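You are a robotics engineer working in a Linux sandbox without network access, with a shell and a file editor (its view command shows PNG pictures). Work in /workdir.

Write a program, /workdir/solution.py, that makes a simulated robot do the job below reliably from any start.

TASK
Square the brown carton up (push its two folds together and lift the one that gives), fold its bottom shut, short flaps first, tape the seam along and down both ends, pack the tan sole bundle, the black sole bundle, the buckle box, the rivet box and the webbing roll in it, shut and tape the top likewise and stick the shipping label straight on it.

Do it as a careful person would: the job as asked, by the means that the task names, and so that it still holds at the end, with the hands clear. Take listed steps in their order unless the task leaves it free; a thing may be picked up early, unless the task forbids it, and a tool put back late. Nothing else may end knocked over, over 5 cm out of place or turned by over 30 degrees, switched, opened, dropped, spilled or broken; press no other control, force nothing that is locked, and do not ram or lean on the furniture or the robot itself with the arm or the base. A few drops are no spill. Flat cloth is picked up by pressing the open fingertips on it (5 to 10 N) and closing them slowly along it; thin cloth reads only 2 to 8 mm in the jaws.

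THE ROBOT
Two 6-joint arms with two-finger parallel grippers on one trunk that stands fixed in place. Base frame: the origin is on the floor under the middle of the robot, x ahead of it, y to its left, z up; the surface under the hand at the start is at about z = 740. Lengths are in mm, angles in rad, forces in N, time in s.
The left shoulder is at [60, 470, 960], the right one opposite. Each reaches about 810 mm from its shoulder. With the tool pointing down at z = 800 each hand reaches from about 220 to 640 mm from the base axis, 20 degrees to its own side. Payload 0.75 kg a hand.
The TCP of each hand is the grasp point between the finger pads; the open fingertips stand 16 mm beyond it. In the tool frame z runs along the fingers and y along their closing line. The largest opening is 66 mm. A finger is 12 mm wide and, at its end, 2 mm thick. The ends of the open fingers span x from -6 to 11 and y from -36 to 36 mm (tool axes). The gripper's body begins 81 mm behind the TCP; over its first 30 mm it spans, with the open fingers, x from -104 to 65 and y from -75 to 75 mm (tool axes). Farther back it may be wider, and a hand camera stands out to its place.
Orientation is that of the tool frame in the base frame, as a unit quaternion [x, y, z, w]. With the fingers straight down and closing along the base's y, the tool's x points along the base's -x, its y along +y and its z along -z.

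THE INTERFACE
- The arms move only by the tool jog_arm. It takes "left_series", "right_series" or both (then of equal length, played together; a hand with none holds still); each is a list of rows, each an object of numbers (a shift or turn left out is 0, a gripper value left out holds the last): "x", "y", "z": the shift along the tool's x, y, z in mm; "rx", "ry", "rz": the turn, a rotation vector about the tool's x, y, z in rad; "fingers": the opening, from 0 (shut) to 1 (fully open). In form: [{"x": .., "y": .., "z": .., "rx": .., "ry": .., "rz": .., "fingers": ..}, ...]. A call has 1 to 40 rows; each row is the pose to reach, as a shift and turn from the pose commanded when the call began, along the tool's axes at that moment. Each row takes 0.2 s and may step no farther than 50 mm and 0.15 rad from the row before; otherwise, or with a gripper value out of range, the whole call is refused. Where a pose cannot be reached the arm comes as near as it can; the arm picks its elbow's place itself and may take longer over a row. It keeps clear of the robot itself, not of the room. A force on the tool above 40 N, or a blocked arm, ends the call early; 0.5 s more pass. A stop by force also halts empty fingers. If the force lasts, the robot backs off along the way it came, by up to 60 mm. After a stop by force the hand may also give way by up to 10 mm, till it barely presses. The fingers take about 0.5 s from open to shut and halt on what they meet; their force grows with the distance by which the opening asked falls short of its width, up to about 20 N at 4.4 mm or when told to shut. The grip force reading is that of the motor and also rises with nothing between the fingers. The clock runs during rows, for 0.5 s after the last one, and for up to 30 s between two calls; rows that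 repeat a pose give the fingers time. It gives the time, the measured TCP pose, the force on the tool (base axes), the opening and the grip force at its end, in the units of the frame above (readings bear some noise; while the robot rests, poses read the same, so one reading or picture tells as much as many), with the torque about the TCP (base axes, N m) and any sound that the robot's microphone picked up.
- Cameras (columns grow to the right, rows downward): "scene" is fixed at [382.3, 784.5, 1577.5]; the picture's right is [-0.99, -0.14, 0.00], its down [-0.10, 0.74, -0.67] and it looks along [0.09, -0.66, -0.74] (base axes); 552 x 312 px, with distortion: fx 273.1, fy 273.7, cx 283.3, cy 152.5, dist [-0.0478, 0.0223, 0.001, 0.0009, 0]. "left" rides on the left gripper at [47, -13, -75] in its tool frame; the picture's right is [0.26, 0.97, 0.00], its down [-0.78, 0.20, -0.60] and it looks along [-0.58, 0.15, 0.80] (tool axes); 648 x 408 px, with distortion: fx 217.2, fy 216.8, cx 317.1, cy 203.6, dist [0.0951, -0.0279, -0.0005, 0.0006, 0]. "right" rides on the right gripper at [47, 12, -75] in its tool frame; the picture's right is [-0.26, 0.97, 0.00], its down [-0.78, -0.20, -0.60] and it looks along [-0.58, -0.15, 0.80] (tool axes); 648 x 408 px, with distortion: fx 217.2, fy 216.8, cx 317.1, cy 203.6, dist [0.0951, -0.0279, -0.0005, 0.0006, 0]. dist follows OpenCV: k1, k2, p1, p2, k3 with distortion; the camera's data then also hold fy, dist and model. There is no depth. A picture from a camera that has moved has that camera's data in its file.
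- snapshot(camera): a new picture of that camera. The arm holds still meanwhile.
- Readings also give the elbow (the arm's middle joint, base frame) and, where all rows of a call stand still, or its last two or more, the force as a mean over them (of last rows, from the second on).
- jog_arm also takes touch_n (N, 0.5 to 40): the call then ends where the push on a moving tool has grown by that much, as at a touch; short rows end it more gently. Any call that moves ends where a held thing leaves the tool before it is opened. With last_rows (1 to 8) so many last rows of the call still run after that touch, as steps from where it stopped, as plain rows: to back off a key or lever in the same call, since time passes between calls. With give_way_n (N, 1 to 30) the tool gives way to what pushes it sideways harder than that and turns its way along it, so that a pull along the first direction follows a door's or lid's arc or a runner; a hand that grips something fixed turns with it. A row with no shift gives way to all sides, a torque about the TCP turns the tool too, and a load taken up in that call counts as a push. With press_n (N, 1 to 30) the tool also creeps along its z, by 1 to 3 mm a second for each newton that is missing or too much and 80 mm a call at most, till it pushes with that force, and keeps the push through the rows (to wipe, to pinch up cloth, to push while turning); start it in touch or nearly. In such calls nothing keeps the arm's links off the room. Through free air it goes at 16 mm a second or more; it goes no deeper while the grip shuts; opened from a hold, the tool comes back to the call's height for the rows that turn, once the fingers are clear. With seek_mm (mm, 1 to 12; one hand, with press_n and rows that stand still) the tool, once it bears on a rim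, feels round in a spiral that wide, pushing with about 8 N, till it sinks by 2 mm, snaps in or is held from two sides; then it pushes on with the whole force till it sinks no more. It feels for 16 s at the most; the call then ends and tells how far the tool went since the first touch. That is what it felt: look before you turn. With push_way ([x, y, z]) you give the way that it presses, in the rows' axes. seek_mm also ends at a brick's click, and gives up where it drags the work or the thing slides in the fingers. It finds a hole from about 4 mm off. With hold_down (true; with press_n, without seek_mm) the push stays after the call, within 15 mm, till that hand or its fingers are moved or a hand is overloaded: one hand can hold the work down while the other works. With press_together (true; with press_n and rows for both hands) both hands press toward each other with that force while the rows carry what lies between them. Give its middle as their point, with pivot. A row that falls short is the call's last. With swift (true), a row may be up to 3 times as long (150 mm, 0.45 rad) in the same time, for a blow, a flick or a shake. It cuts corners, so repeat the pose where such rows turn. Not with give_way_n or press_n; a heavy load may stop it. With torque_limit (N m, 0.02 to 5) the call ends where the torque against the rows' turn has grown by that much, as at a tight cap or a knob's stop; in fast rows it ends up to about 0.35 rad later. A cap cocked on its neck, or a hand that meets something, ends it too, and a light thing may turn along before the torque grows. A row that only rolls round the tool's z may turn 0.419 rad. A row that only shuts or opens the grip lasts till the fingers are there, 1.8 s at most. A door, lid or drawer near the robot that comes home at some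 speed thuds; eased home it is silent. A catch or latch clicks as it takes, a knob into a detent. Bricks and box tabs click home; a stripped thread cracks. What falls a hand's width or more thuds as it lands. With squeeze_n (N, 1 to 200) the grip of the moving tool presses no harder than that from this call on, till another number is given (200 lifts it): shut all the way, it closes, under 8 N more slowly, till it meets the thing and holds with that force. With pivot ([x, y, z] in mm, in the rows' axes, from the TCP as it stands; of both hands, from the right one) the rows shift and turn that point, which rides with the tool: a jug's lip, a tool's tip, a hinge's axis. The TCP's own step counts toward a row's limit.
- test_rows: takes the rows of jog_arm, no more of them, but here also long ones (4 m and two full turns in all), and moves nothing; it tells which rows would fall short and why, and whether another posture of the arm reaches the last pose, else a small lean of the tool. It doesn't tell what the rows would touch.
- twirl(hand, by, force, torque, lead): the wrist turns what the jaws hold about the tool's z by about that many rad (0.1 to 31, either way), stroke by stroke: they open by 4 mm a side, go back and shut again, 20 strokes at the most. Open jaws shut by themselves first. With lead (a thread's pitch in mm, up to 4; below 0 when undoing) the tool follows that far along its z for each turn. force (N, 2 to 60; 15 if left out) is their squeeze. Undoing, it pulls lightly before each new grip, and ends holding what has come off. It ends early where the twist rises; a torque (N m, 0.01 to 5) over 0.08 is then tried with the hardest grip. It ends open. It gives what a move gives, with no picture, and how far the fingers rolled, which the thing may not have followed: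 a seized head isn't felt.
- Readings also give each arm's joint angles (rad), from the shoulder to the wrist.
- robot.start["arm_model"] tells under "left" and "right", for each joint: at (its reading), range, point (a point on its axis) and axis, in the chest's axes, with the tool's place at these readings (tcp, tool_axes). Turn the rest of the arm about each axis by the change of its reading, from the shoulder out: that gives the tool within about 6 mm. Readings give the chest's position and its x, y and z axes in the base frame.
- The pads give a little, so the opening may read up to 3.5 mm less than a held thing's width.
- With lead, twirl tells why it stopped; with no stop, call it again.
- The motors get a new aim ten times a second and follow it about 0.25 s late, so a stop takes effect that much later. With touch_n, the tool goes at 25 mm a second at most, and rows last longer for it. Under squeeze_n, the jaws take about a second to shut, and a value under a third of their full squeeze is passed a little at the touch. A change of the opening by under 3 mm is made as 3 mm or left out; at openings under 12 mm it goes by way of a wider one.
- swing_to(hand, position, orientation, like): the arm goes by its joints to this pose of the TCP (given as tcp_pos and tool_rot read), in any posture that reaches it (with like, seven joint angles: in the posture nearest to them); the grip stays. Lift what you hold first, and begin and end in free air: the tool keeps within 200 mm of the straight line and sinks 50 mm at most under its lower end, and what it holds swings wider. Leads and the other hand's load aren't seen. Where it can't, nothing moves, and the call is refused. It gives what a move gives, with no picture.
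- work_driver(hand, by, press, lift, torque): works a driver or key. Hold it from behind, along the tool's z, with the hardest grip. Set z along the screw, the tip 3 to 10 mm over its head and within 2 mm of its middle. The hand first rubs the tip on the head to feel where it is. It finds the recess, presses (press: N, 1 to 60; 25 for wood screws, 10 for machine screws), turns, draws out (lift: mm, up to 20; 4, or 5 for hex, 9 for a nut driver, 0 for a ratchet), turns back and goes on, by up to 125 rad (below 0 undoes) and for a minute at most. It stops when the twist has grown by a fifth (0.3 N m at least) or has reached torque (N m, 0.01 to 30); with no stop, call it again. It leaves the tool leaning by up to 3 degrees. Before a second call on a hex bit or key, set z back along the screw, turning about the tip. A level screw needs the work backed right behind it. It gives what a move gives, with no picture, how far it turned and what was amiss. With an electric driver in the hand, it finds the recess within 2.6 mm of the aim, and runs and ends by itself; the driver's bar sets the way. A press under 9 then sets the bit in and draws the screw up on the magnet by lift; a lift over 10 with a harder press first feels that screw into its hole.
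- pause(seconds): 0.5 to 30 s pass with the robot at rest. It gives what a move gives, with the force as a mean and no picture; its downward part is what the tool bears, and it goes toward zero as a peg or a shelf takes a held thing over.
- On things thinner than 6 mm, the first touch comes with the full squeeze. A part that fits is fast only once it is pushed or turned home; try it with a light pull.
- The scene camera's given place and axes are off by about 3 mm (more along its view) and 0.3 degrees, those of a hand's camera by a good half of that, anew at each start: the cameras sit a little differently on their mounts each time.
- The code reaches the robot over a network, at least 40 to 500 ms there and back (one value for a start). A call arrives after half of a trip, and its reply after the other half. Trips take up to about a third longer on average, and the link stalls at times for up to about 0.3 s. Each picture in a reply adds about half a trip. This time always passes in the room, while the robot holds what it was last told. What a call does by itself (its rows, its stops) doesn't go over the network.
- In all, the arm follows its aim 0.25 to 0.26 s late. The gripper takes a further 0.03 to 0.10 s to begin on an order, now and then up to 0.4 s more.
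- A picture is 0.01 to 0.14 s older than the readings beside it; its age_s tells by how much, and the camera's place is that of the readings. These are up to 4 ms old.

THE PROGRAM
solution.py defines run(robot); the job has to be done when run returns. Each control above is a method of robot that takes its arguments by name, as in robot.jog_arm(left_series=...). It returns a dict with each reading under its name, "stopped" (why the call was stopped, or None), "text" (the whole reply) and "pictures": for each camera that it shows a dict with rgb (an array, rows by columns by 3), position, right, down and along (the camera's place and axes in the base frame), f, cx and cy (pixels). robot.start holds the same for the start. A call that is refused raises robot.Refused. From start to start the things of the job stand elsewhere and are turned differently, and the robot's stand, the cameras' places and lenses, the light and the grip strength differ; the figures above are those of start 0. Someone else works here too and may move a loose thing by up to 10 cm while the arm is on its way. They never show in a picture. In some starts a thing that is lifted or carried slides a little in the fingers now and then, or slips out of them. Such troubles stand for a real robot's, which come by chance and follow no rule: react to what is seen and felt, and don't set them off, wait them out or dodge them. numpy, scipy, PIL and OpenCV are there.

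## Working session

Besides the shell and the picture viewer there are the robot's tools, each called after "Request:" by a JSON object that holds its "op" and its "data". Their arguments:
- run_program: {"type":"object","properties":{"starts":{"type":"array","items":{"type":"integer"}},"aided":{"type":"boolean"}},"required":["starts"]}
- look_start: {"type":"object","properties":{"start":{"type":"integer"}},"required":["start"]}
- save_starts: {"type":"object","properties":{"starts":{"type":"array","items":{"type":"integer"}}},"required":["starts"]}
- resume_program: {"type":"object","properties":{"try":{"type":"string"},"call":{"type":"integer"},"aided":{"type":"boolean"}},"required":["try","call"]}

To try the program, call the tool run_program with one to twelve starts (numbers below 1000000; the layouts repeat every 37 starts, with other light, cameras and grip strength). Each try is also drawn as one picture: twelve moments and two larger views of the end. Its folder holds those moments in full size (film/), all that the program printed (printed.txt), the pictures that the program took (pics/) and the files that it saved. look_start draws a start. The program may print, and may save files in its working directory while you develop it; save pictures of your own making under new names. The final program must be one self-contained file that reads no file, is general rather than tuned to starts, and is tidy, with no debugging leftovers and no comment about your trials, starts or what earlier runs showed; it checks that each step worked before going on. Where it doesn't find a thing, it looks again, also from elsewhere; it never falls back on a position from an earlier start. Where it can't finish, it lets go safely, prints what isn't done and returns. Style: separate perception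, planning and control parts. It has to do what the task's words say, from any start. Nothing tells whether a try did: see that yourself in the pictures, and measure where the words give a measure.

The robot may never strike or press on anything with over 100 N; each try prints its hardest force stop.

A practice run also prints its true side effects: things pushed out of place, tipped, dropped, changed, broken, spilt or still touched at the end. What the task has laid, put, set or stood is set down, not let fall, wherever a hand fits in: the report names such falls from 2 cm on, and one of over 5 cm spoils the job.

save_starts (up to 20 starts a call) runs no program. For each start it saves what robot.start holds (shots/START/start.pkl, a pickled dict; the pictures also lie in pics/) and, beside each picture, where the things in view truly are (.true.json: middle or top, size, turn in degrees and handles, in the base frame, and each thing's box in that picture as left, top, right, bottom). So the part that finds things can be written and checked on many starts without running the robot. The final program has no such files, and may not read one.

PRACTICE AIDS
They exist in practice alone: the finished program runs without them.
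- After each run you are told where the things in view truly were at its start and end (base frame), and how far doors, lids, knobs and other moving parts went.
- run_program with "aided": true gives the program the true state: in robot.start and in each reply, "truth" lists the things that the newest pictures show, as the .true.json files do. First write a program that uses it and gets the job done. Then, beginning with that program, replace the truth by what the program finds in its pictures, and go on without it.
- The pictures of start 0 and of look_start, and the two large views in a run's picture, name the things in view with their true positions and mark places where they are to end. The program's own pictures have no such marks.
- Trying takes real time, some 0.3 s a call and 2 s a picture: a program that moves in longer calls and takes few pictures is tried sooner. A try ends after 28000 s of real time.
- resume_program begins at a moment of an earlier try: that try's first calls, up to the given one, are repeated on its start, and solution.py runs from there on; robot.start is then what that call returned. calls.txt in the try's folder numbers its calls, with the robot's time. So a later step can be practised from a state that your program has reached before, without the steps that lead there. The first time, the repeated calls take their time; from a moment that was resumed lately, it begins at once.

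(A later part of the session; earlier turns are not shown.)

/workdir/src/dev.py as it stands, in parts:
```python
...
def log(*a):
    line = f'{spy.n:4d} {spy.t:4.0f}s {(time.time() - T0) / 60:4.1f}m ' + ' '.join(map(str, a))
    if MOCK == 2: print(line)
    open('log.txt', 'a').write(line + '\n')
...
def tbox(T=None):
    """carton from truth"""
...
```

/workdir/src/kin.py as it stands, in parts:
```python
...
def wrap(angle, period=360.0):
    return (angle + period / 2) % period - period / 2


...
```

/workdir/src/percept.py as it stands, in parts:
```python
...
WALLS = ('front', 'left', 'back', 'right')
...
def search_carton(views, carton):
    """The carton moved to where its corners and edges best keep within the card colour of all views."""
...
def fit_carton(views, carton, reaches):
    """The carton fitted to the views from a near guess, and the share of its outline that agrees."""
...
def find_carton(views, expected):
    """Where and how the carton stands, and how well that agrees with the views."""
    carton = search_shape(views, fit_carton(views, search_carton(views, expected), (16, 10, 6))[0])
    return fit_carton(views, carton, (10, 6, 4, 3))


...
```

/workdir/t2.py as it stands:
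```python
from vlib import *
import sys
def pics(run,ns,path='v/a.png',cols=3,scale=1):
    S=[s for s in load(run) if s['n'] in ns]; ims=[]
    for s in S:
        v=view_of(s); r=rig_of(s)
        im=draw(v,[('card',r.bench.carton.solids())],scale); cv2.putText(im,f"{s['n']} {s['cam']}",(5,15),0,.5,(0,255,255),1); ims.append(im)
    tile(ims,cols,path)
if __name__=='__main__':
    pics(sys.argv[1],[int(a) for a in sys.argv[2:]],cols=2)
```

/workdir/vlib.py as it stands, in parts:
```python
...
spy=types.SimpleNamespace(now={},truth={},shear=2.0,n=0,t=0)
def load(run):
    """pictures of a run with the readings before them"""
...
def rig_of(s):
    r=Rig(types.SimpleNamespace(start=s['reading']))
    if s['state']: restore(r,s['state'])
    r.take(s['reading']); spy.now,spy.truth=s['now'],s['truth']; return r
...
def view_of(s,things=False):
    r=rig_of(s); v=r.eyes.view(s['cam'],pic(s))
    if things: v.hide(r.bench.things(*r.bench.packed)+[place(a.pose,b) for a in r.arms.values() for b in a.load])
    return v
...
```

View /workdir/v/a.png

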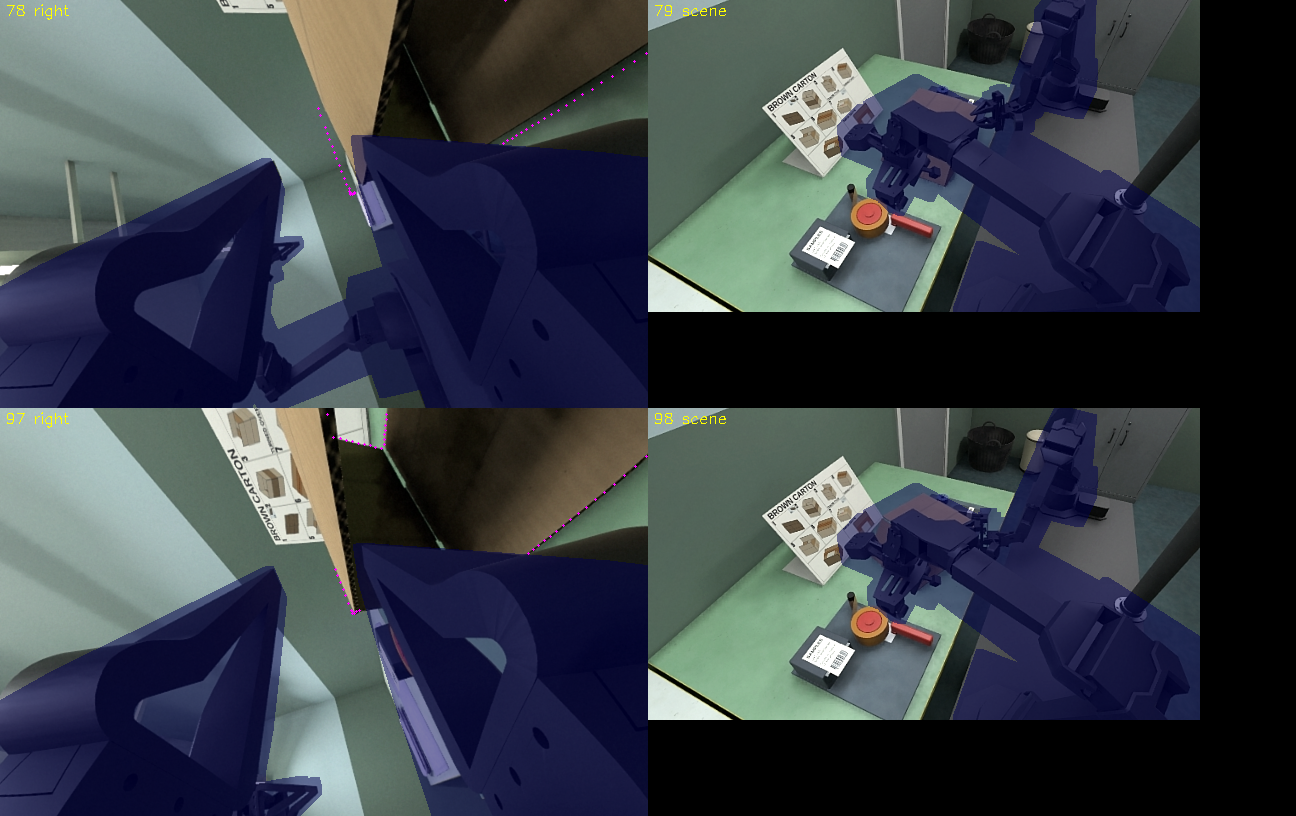

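```bash
cd /workdir && grep -h "SEEN" runs/073_start1/log.txt | sed 's/  */ /g' | cut -d' ' -f2,5- | head -12; python3 t2.py 073_start1 151 152 153
```

```text
74 SEEN T 454,-21 h-1.0 sh57 (0.77) TRUE T 453,-22 h-0.8 sh56 
93 SEEN T 518,-20 h-20.6 sh56 (0.92) TRUE T 518,-21 h-20.8 sh56 
112 SEEN L 381,-40 h90.5 sh79 f2 l-1 b-0 r-0 (0.80) TRUE L 379,-41 h89.9 sh78 f1 l0 b-0 r-0
133 SEEN L 384,-28 h90.6 sh88 f0 l-3 b-0 r73 (0.85) TRUE L 382,-29 h90.1 sh88 f1 l0 b-0 r81
153 SEEN L 382,-26 h84.2 sh89 f0 l73 b-1 r73 (0.57) TRUE L 386,-24 h89.4 sh92 f-0 l78 b-0 r81
195 SEEN L 385,-17 h50.8 sh90 f35 l85 b38 r85 (0.80) TRUE L 383,-18 h50.2 sh90 f36 l86 b40 r86
212 SEEN L 383,-17 h51.6 sh89 f50 l85 b50 r85 (0.82) TRUE L 382,-17 h51.0 sh89 f50 l88 b50 r88
277 SEEN L 381,-19 h52.3 sh89 f87 l90 b87 r90 (0.92) TRUE L 381,-20 h51.8 sh89 f90 l90 b90 r90
298 SEEN U 378,-48 h93.3 sh91 f1 l-4 b-1 r-2 (0.79) TRUE U 377,-49 h93.2 sh91 f1 l0 b-0 r0
317 SEEN U 378,-46 h93.6 sh91 f-41 l-2 b-41 r-5 (0.76) TRUE U 377,-46 h93.6 sh91 f-42 l0 b-42 r0
427 SEEN U 377,-48 h94.0 sh91 f-41 l-3 b-41 r-2 (0.79) TRUE U 376,-48 h93.9 sh91 f-42 l0 b-42 r0
450 SEEN U 379,-49 h91.1 sh91 f-5 l-4 b-5 r0 (0.77) TRUE U 378,-49 h90.9 sh91 f-5 l0 b-5 r0
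```

View /workdir/v/a.png

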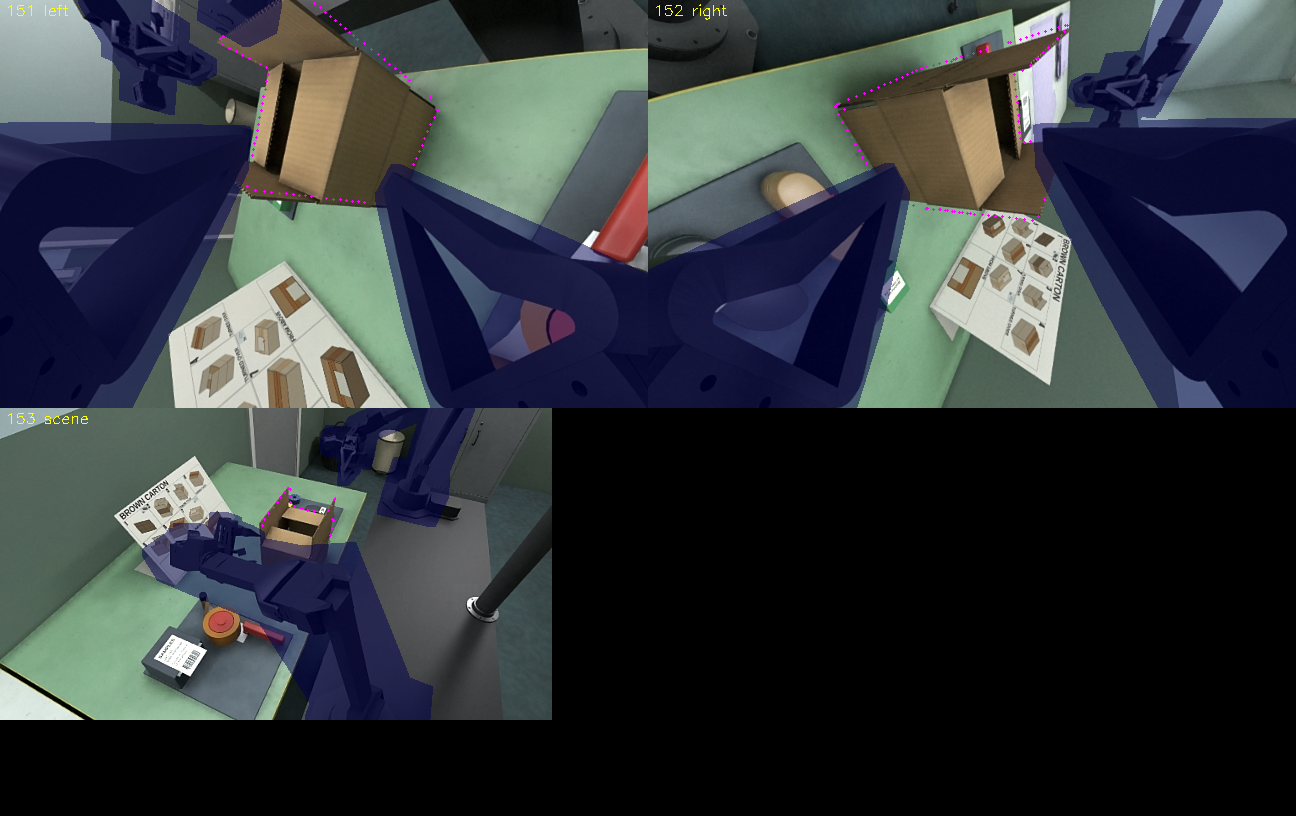

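```bash
cd /workdir && cat > t3.py <<'E'
from vlib import *
import re,time
def inspections(run):
    ns=[int(l.split()[0]) for l in open(f'/workdir/runs/{run}/log.txt') if ' SEEN ' in l]; S={s['n']:s for s in load(run)}
    for n in dict.fromkeys(ns):
        if all(k in S for k in (n-2,n-1,n)):
            views=[view_of(S[k],True) for k in (n-2,n-1,n)]; r=rig_of(S[n]); spy.shear=90
            yield n,views,r.bench.carton,tbox()
def err(c,t): return np.r_[c.x-t.x,c.y-t.y,wrap(c.yaw-t.yaw),c.shear-t.shear,[c.flaps[k]-t.flaps[k] for k in WALLS]].round().astype(int).tolist()
if __name__=='__main__':
  for run in sys.argv[1:]:
    for n,views,e,t in inspections(run):
        if t is None: continue
        t0=time.time(); c,a=find_carton(views,e); d=err(c,t)
        if max(map(abs,d[:3]))>2 or max(abs(d[3]),abs(d[4]),abs(d[6]))>3 or a<.7:
            s=search_carton(views,e); c2,a2=fit_carton(views,e,(16,10,6,4,3)); c3,a3=fit_carton(views,t,(4,3))
            print(run,n,f'{a:.2f}',d,'search',err(s,t)[:3],f'| from expected {a2:.2f}',err(c2,t),f'| from truth {a3:.2f}',err(c3,t),f'{time.time()-t0:.1f}s')
E
python3 t3.py 073_start1 073_start3 073_start7
```

```text
073_start1 153 0.57 [-4, -2, -5, -3, 0, -5, -1, -8] search [-2, -4, -7] | from expected 0.86 [1, 0, 0, 1, 0, -5, -1, -9] | from truth 0.86 [1, 0, 0, 1, 0, 0, 0, 0] 1.1s
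073_start3 63 0.81 [-4, 4, 1, 0, 0, 0, 0, 0] search [-1, 3, 1] | from expected 0.80 [-3, 4, 0, 0, 0, 0, 0, 0] | from truth 0.69 [-2, 2, 1, 0, 0, 0, 0, 0] 0.8s
073_start3 103 0.79 [-2, 4, 0, 1, 0, 0, 0, 0] search [0, 3, 1] | from expected 0.79 [-2, 4, 0, 1, 0, 0, 0, 0] | from truth 0.74 [-2, 2, 0, 1, 0, 0, 0, 0] 0.9s
073_start3 123 0.80 [-2, 3, 0, 1, -1, -1, -1, -2] search [-3, 6, 0] | from expected 0.77 [-2, 3, 0, 0, -1, -1, -1, 0] | from truth 0.80 [-1, 3, 0, 0, 2, -1, -1, 0] 1.0s
073_start3 146 0.84 [-2, 3, 0, 1, 1, -1, 0, -9] search [-2, 5, 0] | from expected 0.85 [-2, 3, 0, 1, 1, -1, 0, -9] | from truth 0.84 [-2, 3, 0, 1, 2, -1, -1, 0] 1.1s
073_start3 172 0.59 [-9, 2, -4, 4, 0, -1, -1, -8] search [-7, 1, -6] | from expected 0.81 [-1, 3, 1, 1, -1, -1, -1, -8] | from truth 0.80 [-1, 3, 1, 1, 1, 0, -1, 0] 1.2s
073_start3 266 0.19 [-21, -6, -14, 1, 39, 2, 40, 2] search [-25, -9, -18] | from expected 0.05 [75, 94, -42, 1, 39, 2, 38, 2] | from truth 0.63 [0, 3, 0, 1, -1, 0, -1, 0] 1.0s
073_start3 322 0.77 [-1, 2, 0, 1, 7, 2, 40, 2] search [0, -5, 3] | from expected 0.75 [-1, 2, 0, 1, 38, 2, 37, 2] | from truth 0.84 [-1, 2, 0, 1, -1, 0, 1, 0] 1.1s
073_start3 374 0.80 [0, 3, 0, 0, 1, 2, 38, 2] search [-7, -3, 0] | from expected 0.71 [0, 3, 0, 0, 37, 2, 37, 2] | from truth 0.80 [0, 3, 0, 0, 1, 0, 0, 0] 1.1s
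073_start7 150 0.82 [3, 1, 0, 0, 0, -4, 0, -2] search [2, -1, 0] | from expected 0.84 [3, 1, 0, 0, 0, -2, 0, -1] | from truth 0.80 [3, 1, 0, 0, 1, -2, 0, 1] 1.0s
073_start7 171 0.85 [3, 0, 0, 0, 0, -4, 0, -6] search [1, 1, 0] | from expected 0.86 [3, 0, 0, 0, 0, -4, 0, -6] | from truth 0.86 [3, 1, 0, 0, 0, -2, 0, 0] 1.2s
073_start7 196 0.51 [-3, 0, -7, -6, 1, -7, -1, -6] search [-3, -5, -7] | from expected 0.87 [3, 0, 0, 0, 0, -7, -1, -7] | from truth 0.86 [3, 0, 0, 0, 0, 0, -1, 0] 1.1s
073_start7 256 0.85 [3, 0, 0, 0, 0, -2, 0, -2] search [4, 0, 1] | from expected 0.85 [3, 0, 0, 0, -1, -2, 0, -2] | from truth 0.84 [3, 0, 0, 0, -1, 0, 0, 0] 1.2s
073_start7 321 0.86 [2, 0, 0, 0, -4, 0, -4, 0] search [3, 3, 0] | from expected 0.86 [2, 0, 0, 0, -3, 0, -3, 0] | from truth 0.86 [2, 0, 0, 0, -3, 0, -1, 0] 1.1s
073_start7 363 0.74 [3, 1, 0, 0, 0, 2, 1, 2] search [3, 1, 0] | from expected 0.74 [3, 1, 0, 0, 0, 2, 1, 2] | from truth 0.78 [3, 1, 0, 0, 1, 2, -1, 1] 0.9s
073_start7 383 0.77 [3, 1, 1, 0, 0, 3, 1, -1] search [5, 2, 0] | from expected 0.78 [3, 1, 0, 0, 0, 3, 1, 1] | from truth 0.79 [3, 1, 1, 0, 0, 2, 1, 0] 1.0s
073_start7 491 0.78 [3, 0, 0, 0, 0, 2, 0, -2] search [2, -2, 0] | from expected 0.76 [3, 0, 0, 0, 0, 2, 1, -2] | from truth 0.78 [3, 0, 0, 0, 0, 1, 0, -2] 1.0s
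073_start7 513 0.78 [3, 0, 0, 0, 0, 2, 0, -2] search [2, 1, 2] | from expected 0.77 [3, 0, 0, 0, 0, 2, 0, -3] | from truth 0.78 [3, 0, 0, 0, 0, 1, 0, -1] 0.9s
073_start7 534 0.84 [3, 0, 0, 0, 0, 2, -1, -4] search [1, -1, -1] | from expected 0.83 [3, 0, 0, 0, 0, 2, -1, -4] | from truth 0.83 [3, 0, 0, 0, 0, 2, -1, 0] 0.9s
073_start7 556 0.79 [3, 1, 0, 0, 0, -5, 0, -4] search [1, 1, 1] | from expected 0.79 [3, 1, 0, 0, 0, -5, 0, -4] | from truth 0.80 [3, 1, 0, 0, 0, 0, 0, 0] 1.0s
073_start7 595 0.82 [3, 0, 0, 0, 0, -1, 0, -1] search [-3, -1, 1] | from expected 0.81 [3, 0, 0, 0, 0, -1, 0, -1] | from truth 0.81 [3, 0, 0, 0, 0, 0, 0, 0] 0.9s
073_start7 613 0.81 [3, 0, 1, 0, -1, -2, 0, -2] search [3, 0, 0] | from expected 0.82 [3, 0, 1, 0, -1, -2, 0, -2] | from truth 0.82 [3, 0, 0, 0, 0, 0, 0, 0] 0.9s
```

```bash
cd /workdir && for r in 073_start1 073_start7; do echo == $r; grep -E "roller|!!|== " runs/$r/log.txt | sed 's/  */ /g' | cut -d' ' -f2,5- | awk '/taping/{p=1} /turning|sticking/{p=0} p' | sed 's/ w2[0-9.]*//; s/roller //; s/\. / /g; s/\.\]/]/g; s/\[ /[/g; s/ sh[0-9]* / /; s/ l[0-9]* b/ b/; s/ r[0-9]*//; s/heard: //; s/Sound.*: //' | cut -c1-140; done
```

```text
== 073_start1
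195 == 3 taping the bottom
235 [-127 -1 -43] lean -0 lag[-1 -1 -1] F[-7 -8 -3] TRUE [-127 -0 -42] lean -1 L 383,-18 h50.8 f90 b90
236 !! heard:ip
236 [-110 -6 -41] lean -1 lag[16 -6 1] F[-9 -5 -4] TRUE [-125 -5 -44] lean 3 L 383,-19 h50.8 f90 b90
237 !! heard:ip
237 [-106 -8 -15] lean -1 lag[20 -8 5] F[-2 6 -8] TRUE [-125 -6 -19] lean 5 L 383,-19 h50.9 f90 b90
238 !! heard:ip
238 [-95 -13 17] lean -2 lag[30 -13 15] F[5 6 -6] TRUE [-94 -9 15] lean -3 L 384,-19 h50.9 f90 b90
239 [-102 -4 16] lean 3 lag[10 -4 -1] F[-8 -9 -2] TRUE [-100 -2 15] lean 2 L 384,-19 h50.9 f90 b90
240 !! heard:ip
240 [-101 -1 17] lean 5 lag[3 -1 2] F[-5 -5 5] TRUE [-102 2 16] lean 4 L 384,-19 h50.9 f90 b90
241 !! heard:ip
241 [-78 4 17] lean 6 lag[-8 4 2] F[-4 -5 6] TRUE [-76 7 15] lean 5 L 384,-19 h50.9 f90 b90
248 !! heard:ip, rip, rip, rip
248 [90 1 15] lean 35 lag[0 1 0] F[-1 -1 5] TRUE [88 8 14] lean 34 L 383,-18 h50.9 f90 b90
249 !! heard:ip
249 [109 4 11] lean 59 lag[1 4 -3] F[-3 5 1] TRUE [102 9 15] lean 61 L 383,-18 h50.9 f90 b90
250 [128 2 2] lean 72 lag[8 2 -9] F[-1 4 -2] TRUE [126 10 3] lean 72 L 383,-18 h50.9 f90 b90
251 [133 1 -8] lean 76 lag[2 1 4] F[-1 1 -2] TRUE [130 8 -8] lean 76 L 383,-18 h50.9 f90 b90
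252 [129 -2 -10] lean 76 lag[4 -2 2] F[3 -5 -6] TRUE [127 6 -11] lean 76 L 383,-18 h51.0 f90 b90
253 !! heard:ip
253 [123 2 -13] lean 76 lag[-2 2 -1] F[8 -4 -6] TRUE [128 3 -22] lean 72 L 381,-19 h51.8 f90 b90
254 !! heard:ip
254 [122 4 -41] lean 76 lag[-4 4 0] F[7 -0 -2] TRUE [126 4 -51] lean 72 L 381,-19 h51.8 f90 b90
255 [117 3 -39] lean 51 lag[-9 3 1] F[2 -2 -8] TRUE [126 3 -48] lean 46 L 381,-19 h51.8 f90 b90
256 [117 2 -38] lean 43 lag[-9 2 2] F[2 -4 -6] TRUE [128 3 -46] lean 38 L 381,-19 h51.8 f90 b90
257 [118 2 -39] lean 37 lag[-10 2 1] F[2 -0 -7] TRUE [132 3 -45] lean 32 L 381,-19 h51.8 f90 b90
258 [120 2 -38] lean 31 lag[-11 2 2] F[1 -2 -8] TRUE [134 3 -44] lean 26 L 381,-19 h51.8 f90 b90
259 [123 2 -39] lean 25 lag[-10 2 1] F[1 -2 -6] TRUE [136 4 -41] lean 20 L 381,-19 h51.8 f90 b90
263 !! snap
533 == 8 taping the top
578 [-128 -0 -42] lean -0 lag[-2 -0 0] F[-7 -8 -3] TRUE [-129 -2 -41] lean -0 U 383,-22 h50.7 f90 b90
579 !! heard:ip
579 [-113 -5 -39] lean -1 lag[13 -5 3] F[-11 -7 -5] TRUE [-125 -6 -41] lean 3 U 383,-22 h50.7 f90 b90
580 !! heard:ip
580 [-109 -7 -16] lean -1 lag[17 -7 4] F[-5 0 -8] TRUE [-125 -9 -19] lean 3 U 383,-22 h50.7 f90 b90
581 !! heard:ip
581 [-104 -11 12] lean -2 lag[21 -11 10] F[-5 -4 -4] TRUE [-116 -10 10] lean 2 U 383,-22 h50.7 f90 b90
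582 [-102 -4 18] lean 3 lag[10 -4 1] F[-7 -7 -3] TRUE [-102 -5 18] lean 3 U 383,-22 h50.7 f90 b90
583 !! heard:ip
583 [-107 3 15] lean 6 lag[-3 3 0] F[-5 -6 2] TRUE [-110 1 14] lean 6 U 383,-22 h50.7 f90 b90
584 !! heard:ip
584 [-78 4 15] lean 6 lag[-8 4 0] F[-3 -5 2] TRUE [-79 3 15] lean 6 U 383,-22 h50.7 f90 b90
591 !! heard:ip, rip, rip, rip
591 [90 0 15] lean 34 lag[0 0 0] F[-0 0 0] TRUE [90 3 14] lean 33 U 383,-22 h50.7 f90 b90
592 !! heard:ip
592 [108 2 12] lean 59 lag[0 2 -2] F[-3 5 0] TRUE [106 3 13] lean 59 U 383,-22 h50.7 f90 b90
593 [123 2 5] lean 72 lag[3 2 -6] F[-4 5 -1] TRUE [121 3 6] lean 72 U 383,-22 h50.7 f90 b90
594 [132 -2 -4] lean 76 lag[1 -2 8] F[-3 4 -2] TRUE [130 2 -3] lean 76 U 383,-22 h50.7 f90 b90
595 [128 -3 -6] lean 77 lag[3 -3 6] F[4 -4 -6] TRUE [127 2 -6] lean 76 U 383,-22 h50.7 f90 b90
596 !! heard:ip
596 [124 -1 -9] lean 76 lag[-1 -1 3] F[9 -2 -6] TRUE [128 2 -17] lean 72 U 383,-22 h50.7 f90 b90
597 !! heard:ip, rip
597 [123 1 -38] lean 76 lag[-3 1 3] F[5 4 -1] TRUE [127 2 -49] lean 71 U 383,-22 h50.6 f90 b90
598 !! snap,ip
598 [116 -1 -35] lean 50 lag[-9 -1 5] F[4 -5 -6] TRUE [126 2 -43] lean 45 U 383,-22 h50.6 f90 b90
599 [118 -1 -36] lean 43 lag[-8 -1 4] F[3 -6 -7] TRUE [129 1 -42] lean 37 U 383,-22 h50.6 f90 b90
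600 [119 -1 -36] lean 37 lag[-9 -1 4] F[3 -5 -6] TRUE [132 2 -41] lean 32 U 383,-22 h50.6 f90 b90
601 [122 -2 -35] lean 31 lag[-9 -2 5] F[2 -5 -7] TRUE [134 1 -39] lean 26 U 383,-22 h50.6 f90 b90
602 [123 -0 -37] lean 25 lag[-10 -0 3] F[1 -5 -5] TRUE [136 2 -39] lean 20 U 383,-22 h50.6 f90 b90
606 !! snap
== 073_start7
237 == 3 taping the bottom
282 [-128 0 -42] lean 0 lag[-2 0 -0] F[-7 -7 -3] TRUE [-128 2 -44] lean -0 L 383,21 h51.9 f90 b90
283 !! heard:ip
283 [-115 -2 -42] lean -1 lag[10 -2 0] F[-6 -0 -6] TRUE [-125 -1 -44] lean 2 L 383,21 h51.9 f90 b90
284 !! heard:ip
284 [-112 -5 -18] lean -1 lag[14 -5 2] F[-6 -1 -9] TRUE [-125 -3 -21] lean 3 L 383,21 h51.9 f90 b90
285 !! heard:ip
285 [-110 -9 8] lean -1 lag[16 -9 6] F[-2 0 -6] TRUE [-122 -6 4] lean 2 L 383,21 h51.9 f90 b90
286 [-103 -5 19] lean 3 lag[9 -5 2] F[-6 -7 -1] TRUE [-106 -2 15] lean 4 L 383,21 h52.0 f90 b90
287 !! heard:ip
287 [-104 -1 18] lean 6 lag[-0 -1 3] F[-4 -7 5] TRUE [-106 1 16] lean 6 L 383,21 h51.9 f90 b90
288 !! heard:ip
288 [-78 3 17] lean 6 lag[-8 3 3] F[-6 -4 5] TRUE [-81 6 15] lean 6 L 383,21 h51.9 f90 b90
295 !! heard:ip, rip, rip, rip
295 [89 3 15] lean 35 lag[-1 3 1] F[-2 4 2] TRUE [85 6 15] lean 35 L 383,21 h51.8 f90 b90
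296 !! heard:ip
296 [108 4 11] lean 59 lag[0 4 -4] F[-2 5 1] TRUE [102 6 13] lean 60 L 383,21 h51.8 f90 b90
297 [124 3 5] lean 73 lag[4 3 -6] F[-2 4 -1] TRUE [120 7 8] lean 74 L 383,21 h51.8 f90 b90
298 [131 2 -9] lean 77 lag[0 2 3] F[-1 1 -2] TRUE [127 6 -10] lean 76 L 383,21 h51.8 f90 b90
299 [131 -1 -12] lean 77 lag[5 -1 0] F[5 -4 -5] TRUE [127 4 -13] lean 76 L 383,21 h51.8 f90 b90
300 !! heard:ip
300 [125 2 -15] lean 76 lag[-0 2 -3] F[8 -1 -4] TRUE [127 1 -22] lean 73 L 381,21 h52.5 f90 b90
301 !! heard:ip
301 [123 3 -42] lean 76 lag[-2 3 -1] F[9 -1 -1] TRUE [126 1 -49] lean 73 L 381,21 h52.6 f90 b90
302 [119 3 -39] lean 51 lag[-7 3 1] F[4 -4 -6] TRUE [127 1 -47] lean 46 L 381,21 h52.6 f90 b90
303 [119 3 -39] lean 43 lag[-7 3 1] F[3 -4 -6] TRUE [128 2 -46] lean 39 L 381,21 h52.6 f90 b90
304 !! snap
304 [121 2 -38] lean 37 lag[-8 2 2] F[3 -5 -6] TRUE [130 1 -45] lean 33 L 381,21 h52.6 f90 b90
595 == 8 taping the top
638 [-128 -2 -39] lean 0 lag[-2 -2 3] F[-6 -6 -4] TRUE [-128 -3 -40] lean -0 U 388,23 h52.1 f90 b90
639 !! heard:ip
639 [-116 -3 -39] lean -1 lag[9 -3 3] F[-10 -5 -6] TRUE [-124 -5 -41] lean 1 U 388,23 h52.1 f90 b90
640 !! heard:ip
640 [-113 -5 -14] lean -1 lag[12 -5 6] F[-5 0 -9] TRUE [-125 -6 -19] lean 2 U 388,23 h52.1 f90 b90
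641 !! heard:ip
641 [-107 -10 13] lean -1 lag[18 -10 11] F[-2 -0 -5] TRUE [-115 -9 10] lean 1 U 388,23 h52.1 f90 b90
642 [-101 -3 21] lean 3 lag[11 -3 4] F[-5 -6 -3] TRUE [-106 -4 17] lean 4 U 388,23 h52.1 f90 b90
643 [-112 8 12] lean 6 lag[-8 8 -3] F[-6 -4 -2] TRUE [-114 5 10] lean 7 U 388,23 h52.1 f90 b90
644 [-103 13 13] lean 8 lag[-33 13 -2] F[-10 -5 0] TRUE [-115 12 9] lean 11 U 388,23 h52.1 f90 b90
651 !! heard:ip, rip, rip
651 [90 2 16] lean 35 lag[-0 2 1] F[-2 5 2] TRUE [73 5 14] lean 34 U 397,32 h51.9 f90 b90
652 !! heard:ip
652 [108 7 13] lean 59 lag[0 7 -1] F[-2 4 1] TRUE [90 9 13] lean 59 U 397,32 h51.9 f90 b90
653 [118 4 12] lean 73 lag[-2 4 1] F[-3 4 2] TRUE [100 6 14] lean 74 U 397,32 h51.9 f90 b90
654 [137 -5 6] lean 77 lag[6 -5 18] F[-0 2 1] TRUE [119 4 8] lean 78 U 397,32 h51.9 f90 b90
655 !! heard:ip
655 [136 -6 7] lean 78 lag[10 -6 19] F[6 -3 -2] TRUE [119 3 9] lean 78 U 397,32 h51.9 f90 b90
656 [135 -6 6] lean 78 lag[10 -6 18] F[14 -4 -1] TRUE [119 4 8] lean 78 U 397,32 h51.8 f90 b90
657 [139 -12 -11] lean 79 lag[13 -12 30] F[13 0 9] TRUE [118 1 7] lean 84 U 397,32 h51.8 f90 b90
658 [145 -18 -4] lean 51 lag[19 -18 36] F[11 -2 7] TRUE [118 -0 7] lean 56 U 397,32 h51.9 f90 b90
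659 [140 -20 3] lean 44 lag[14 -20 43] F[9 -2 11] TRUE [118 -0 8] lean 47 U 397,32 h51.9 f90 b90
660 !! heard:ip, snap
660 [133 -8 -22] lean 36 lag[5 -8 18] F[7 -3 1] TRUE [128 5 -24] lean 33 U 397,32 h51.9 f90 b90
```

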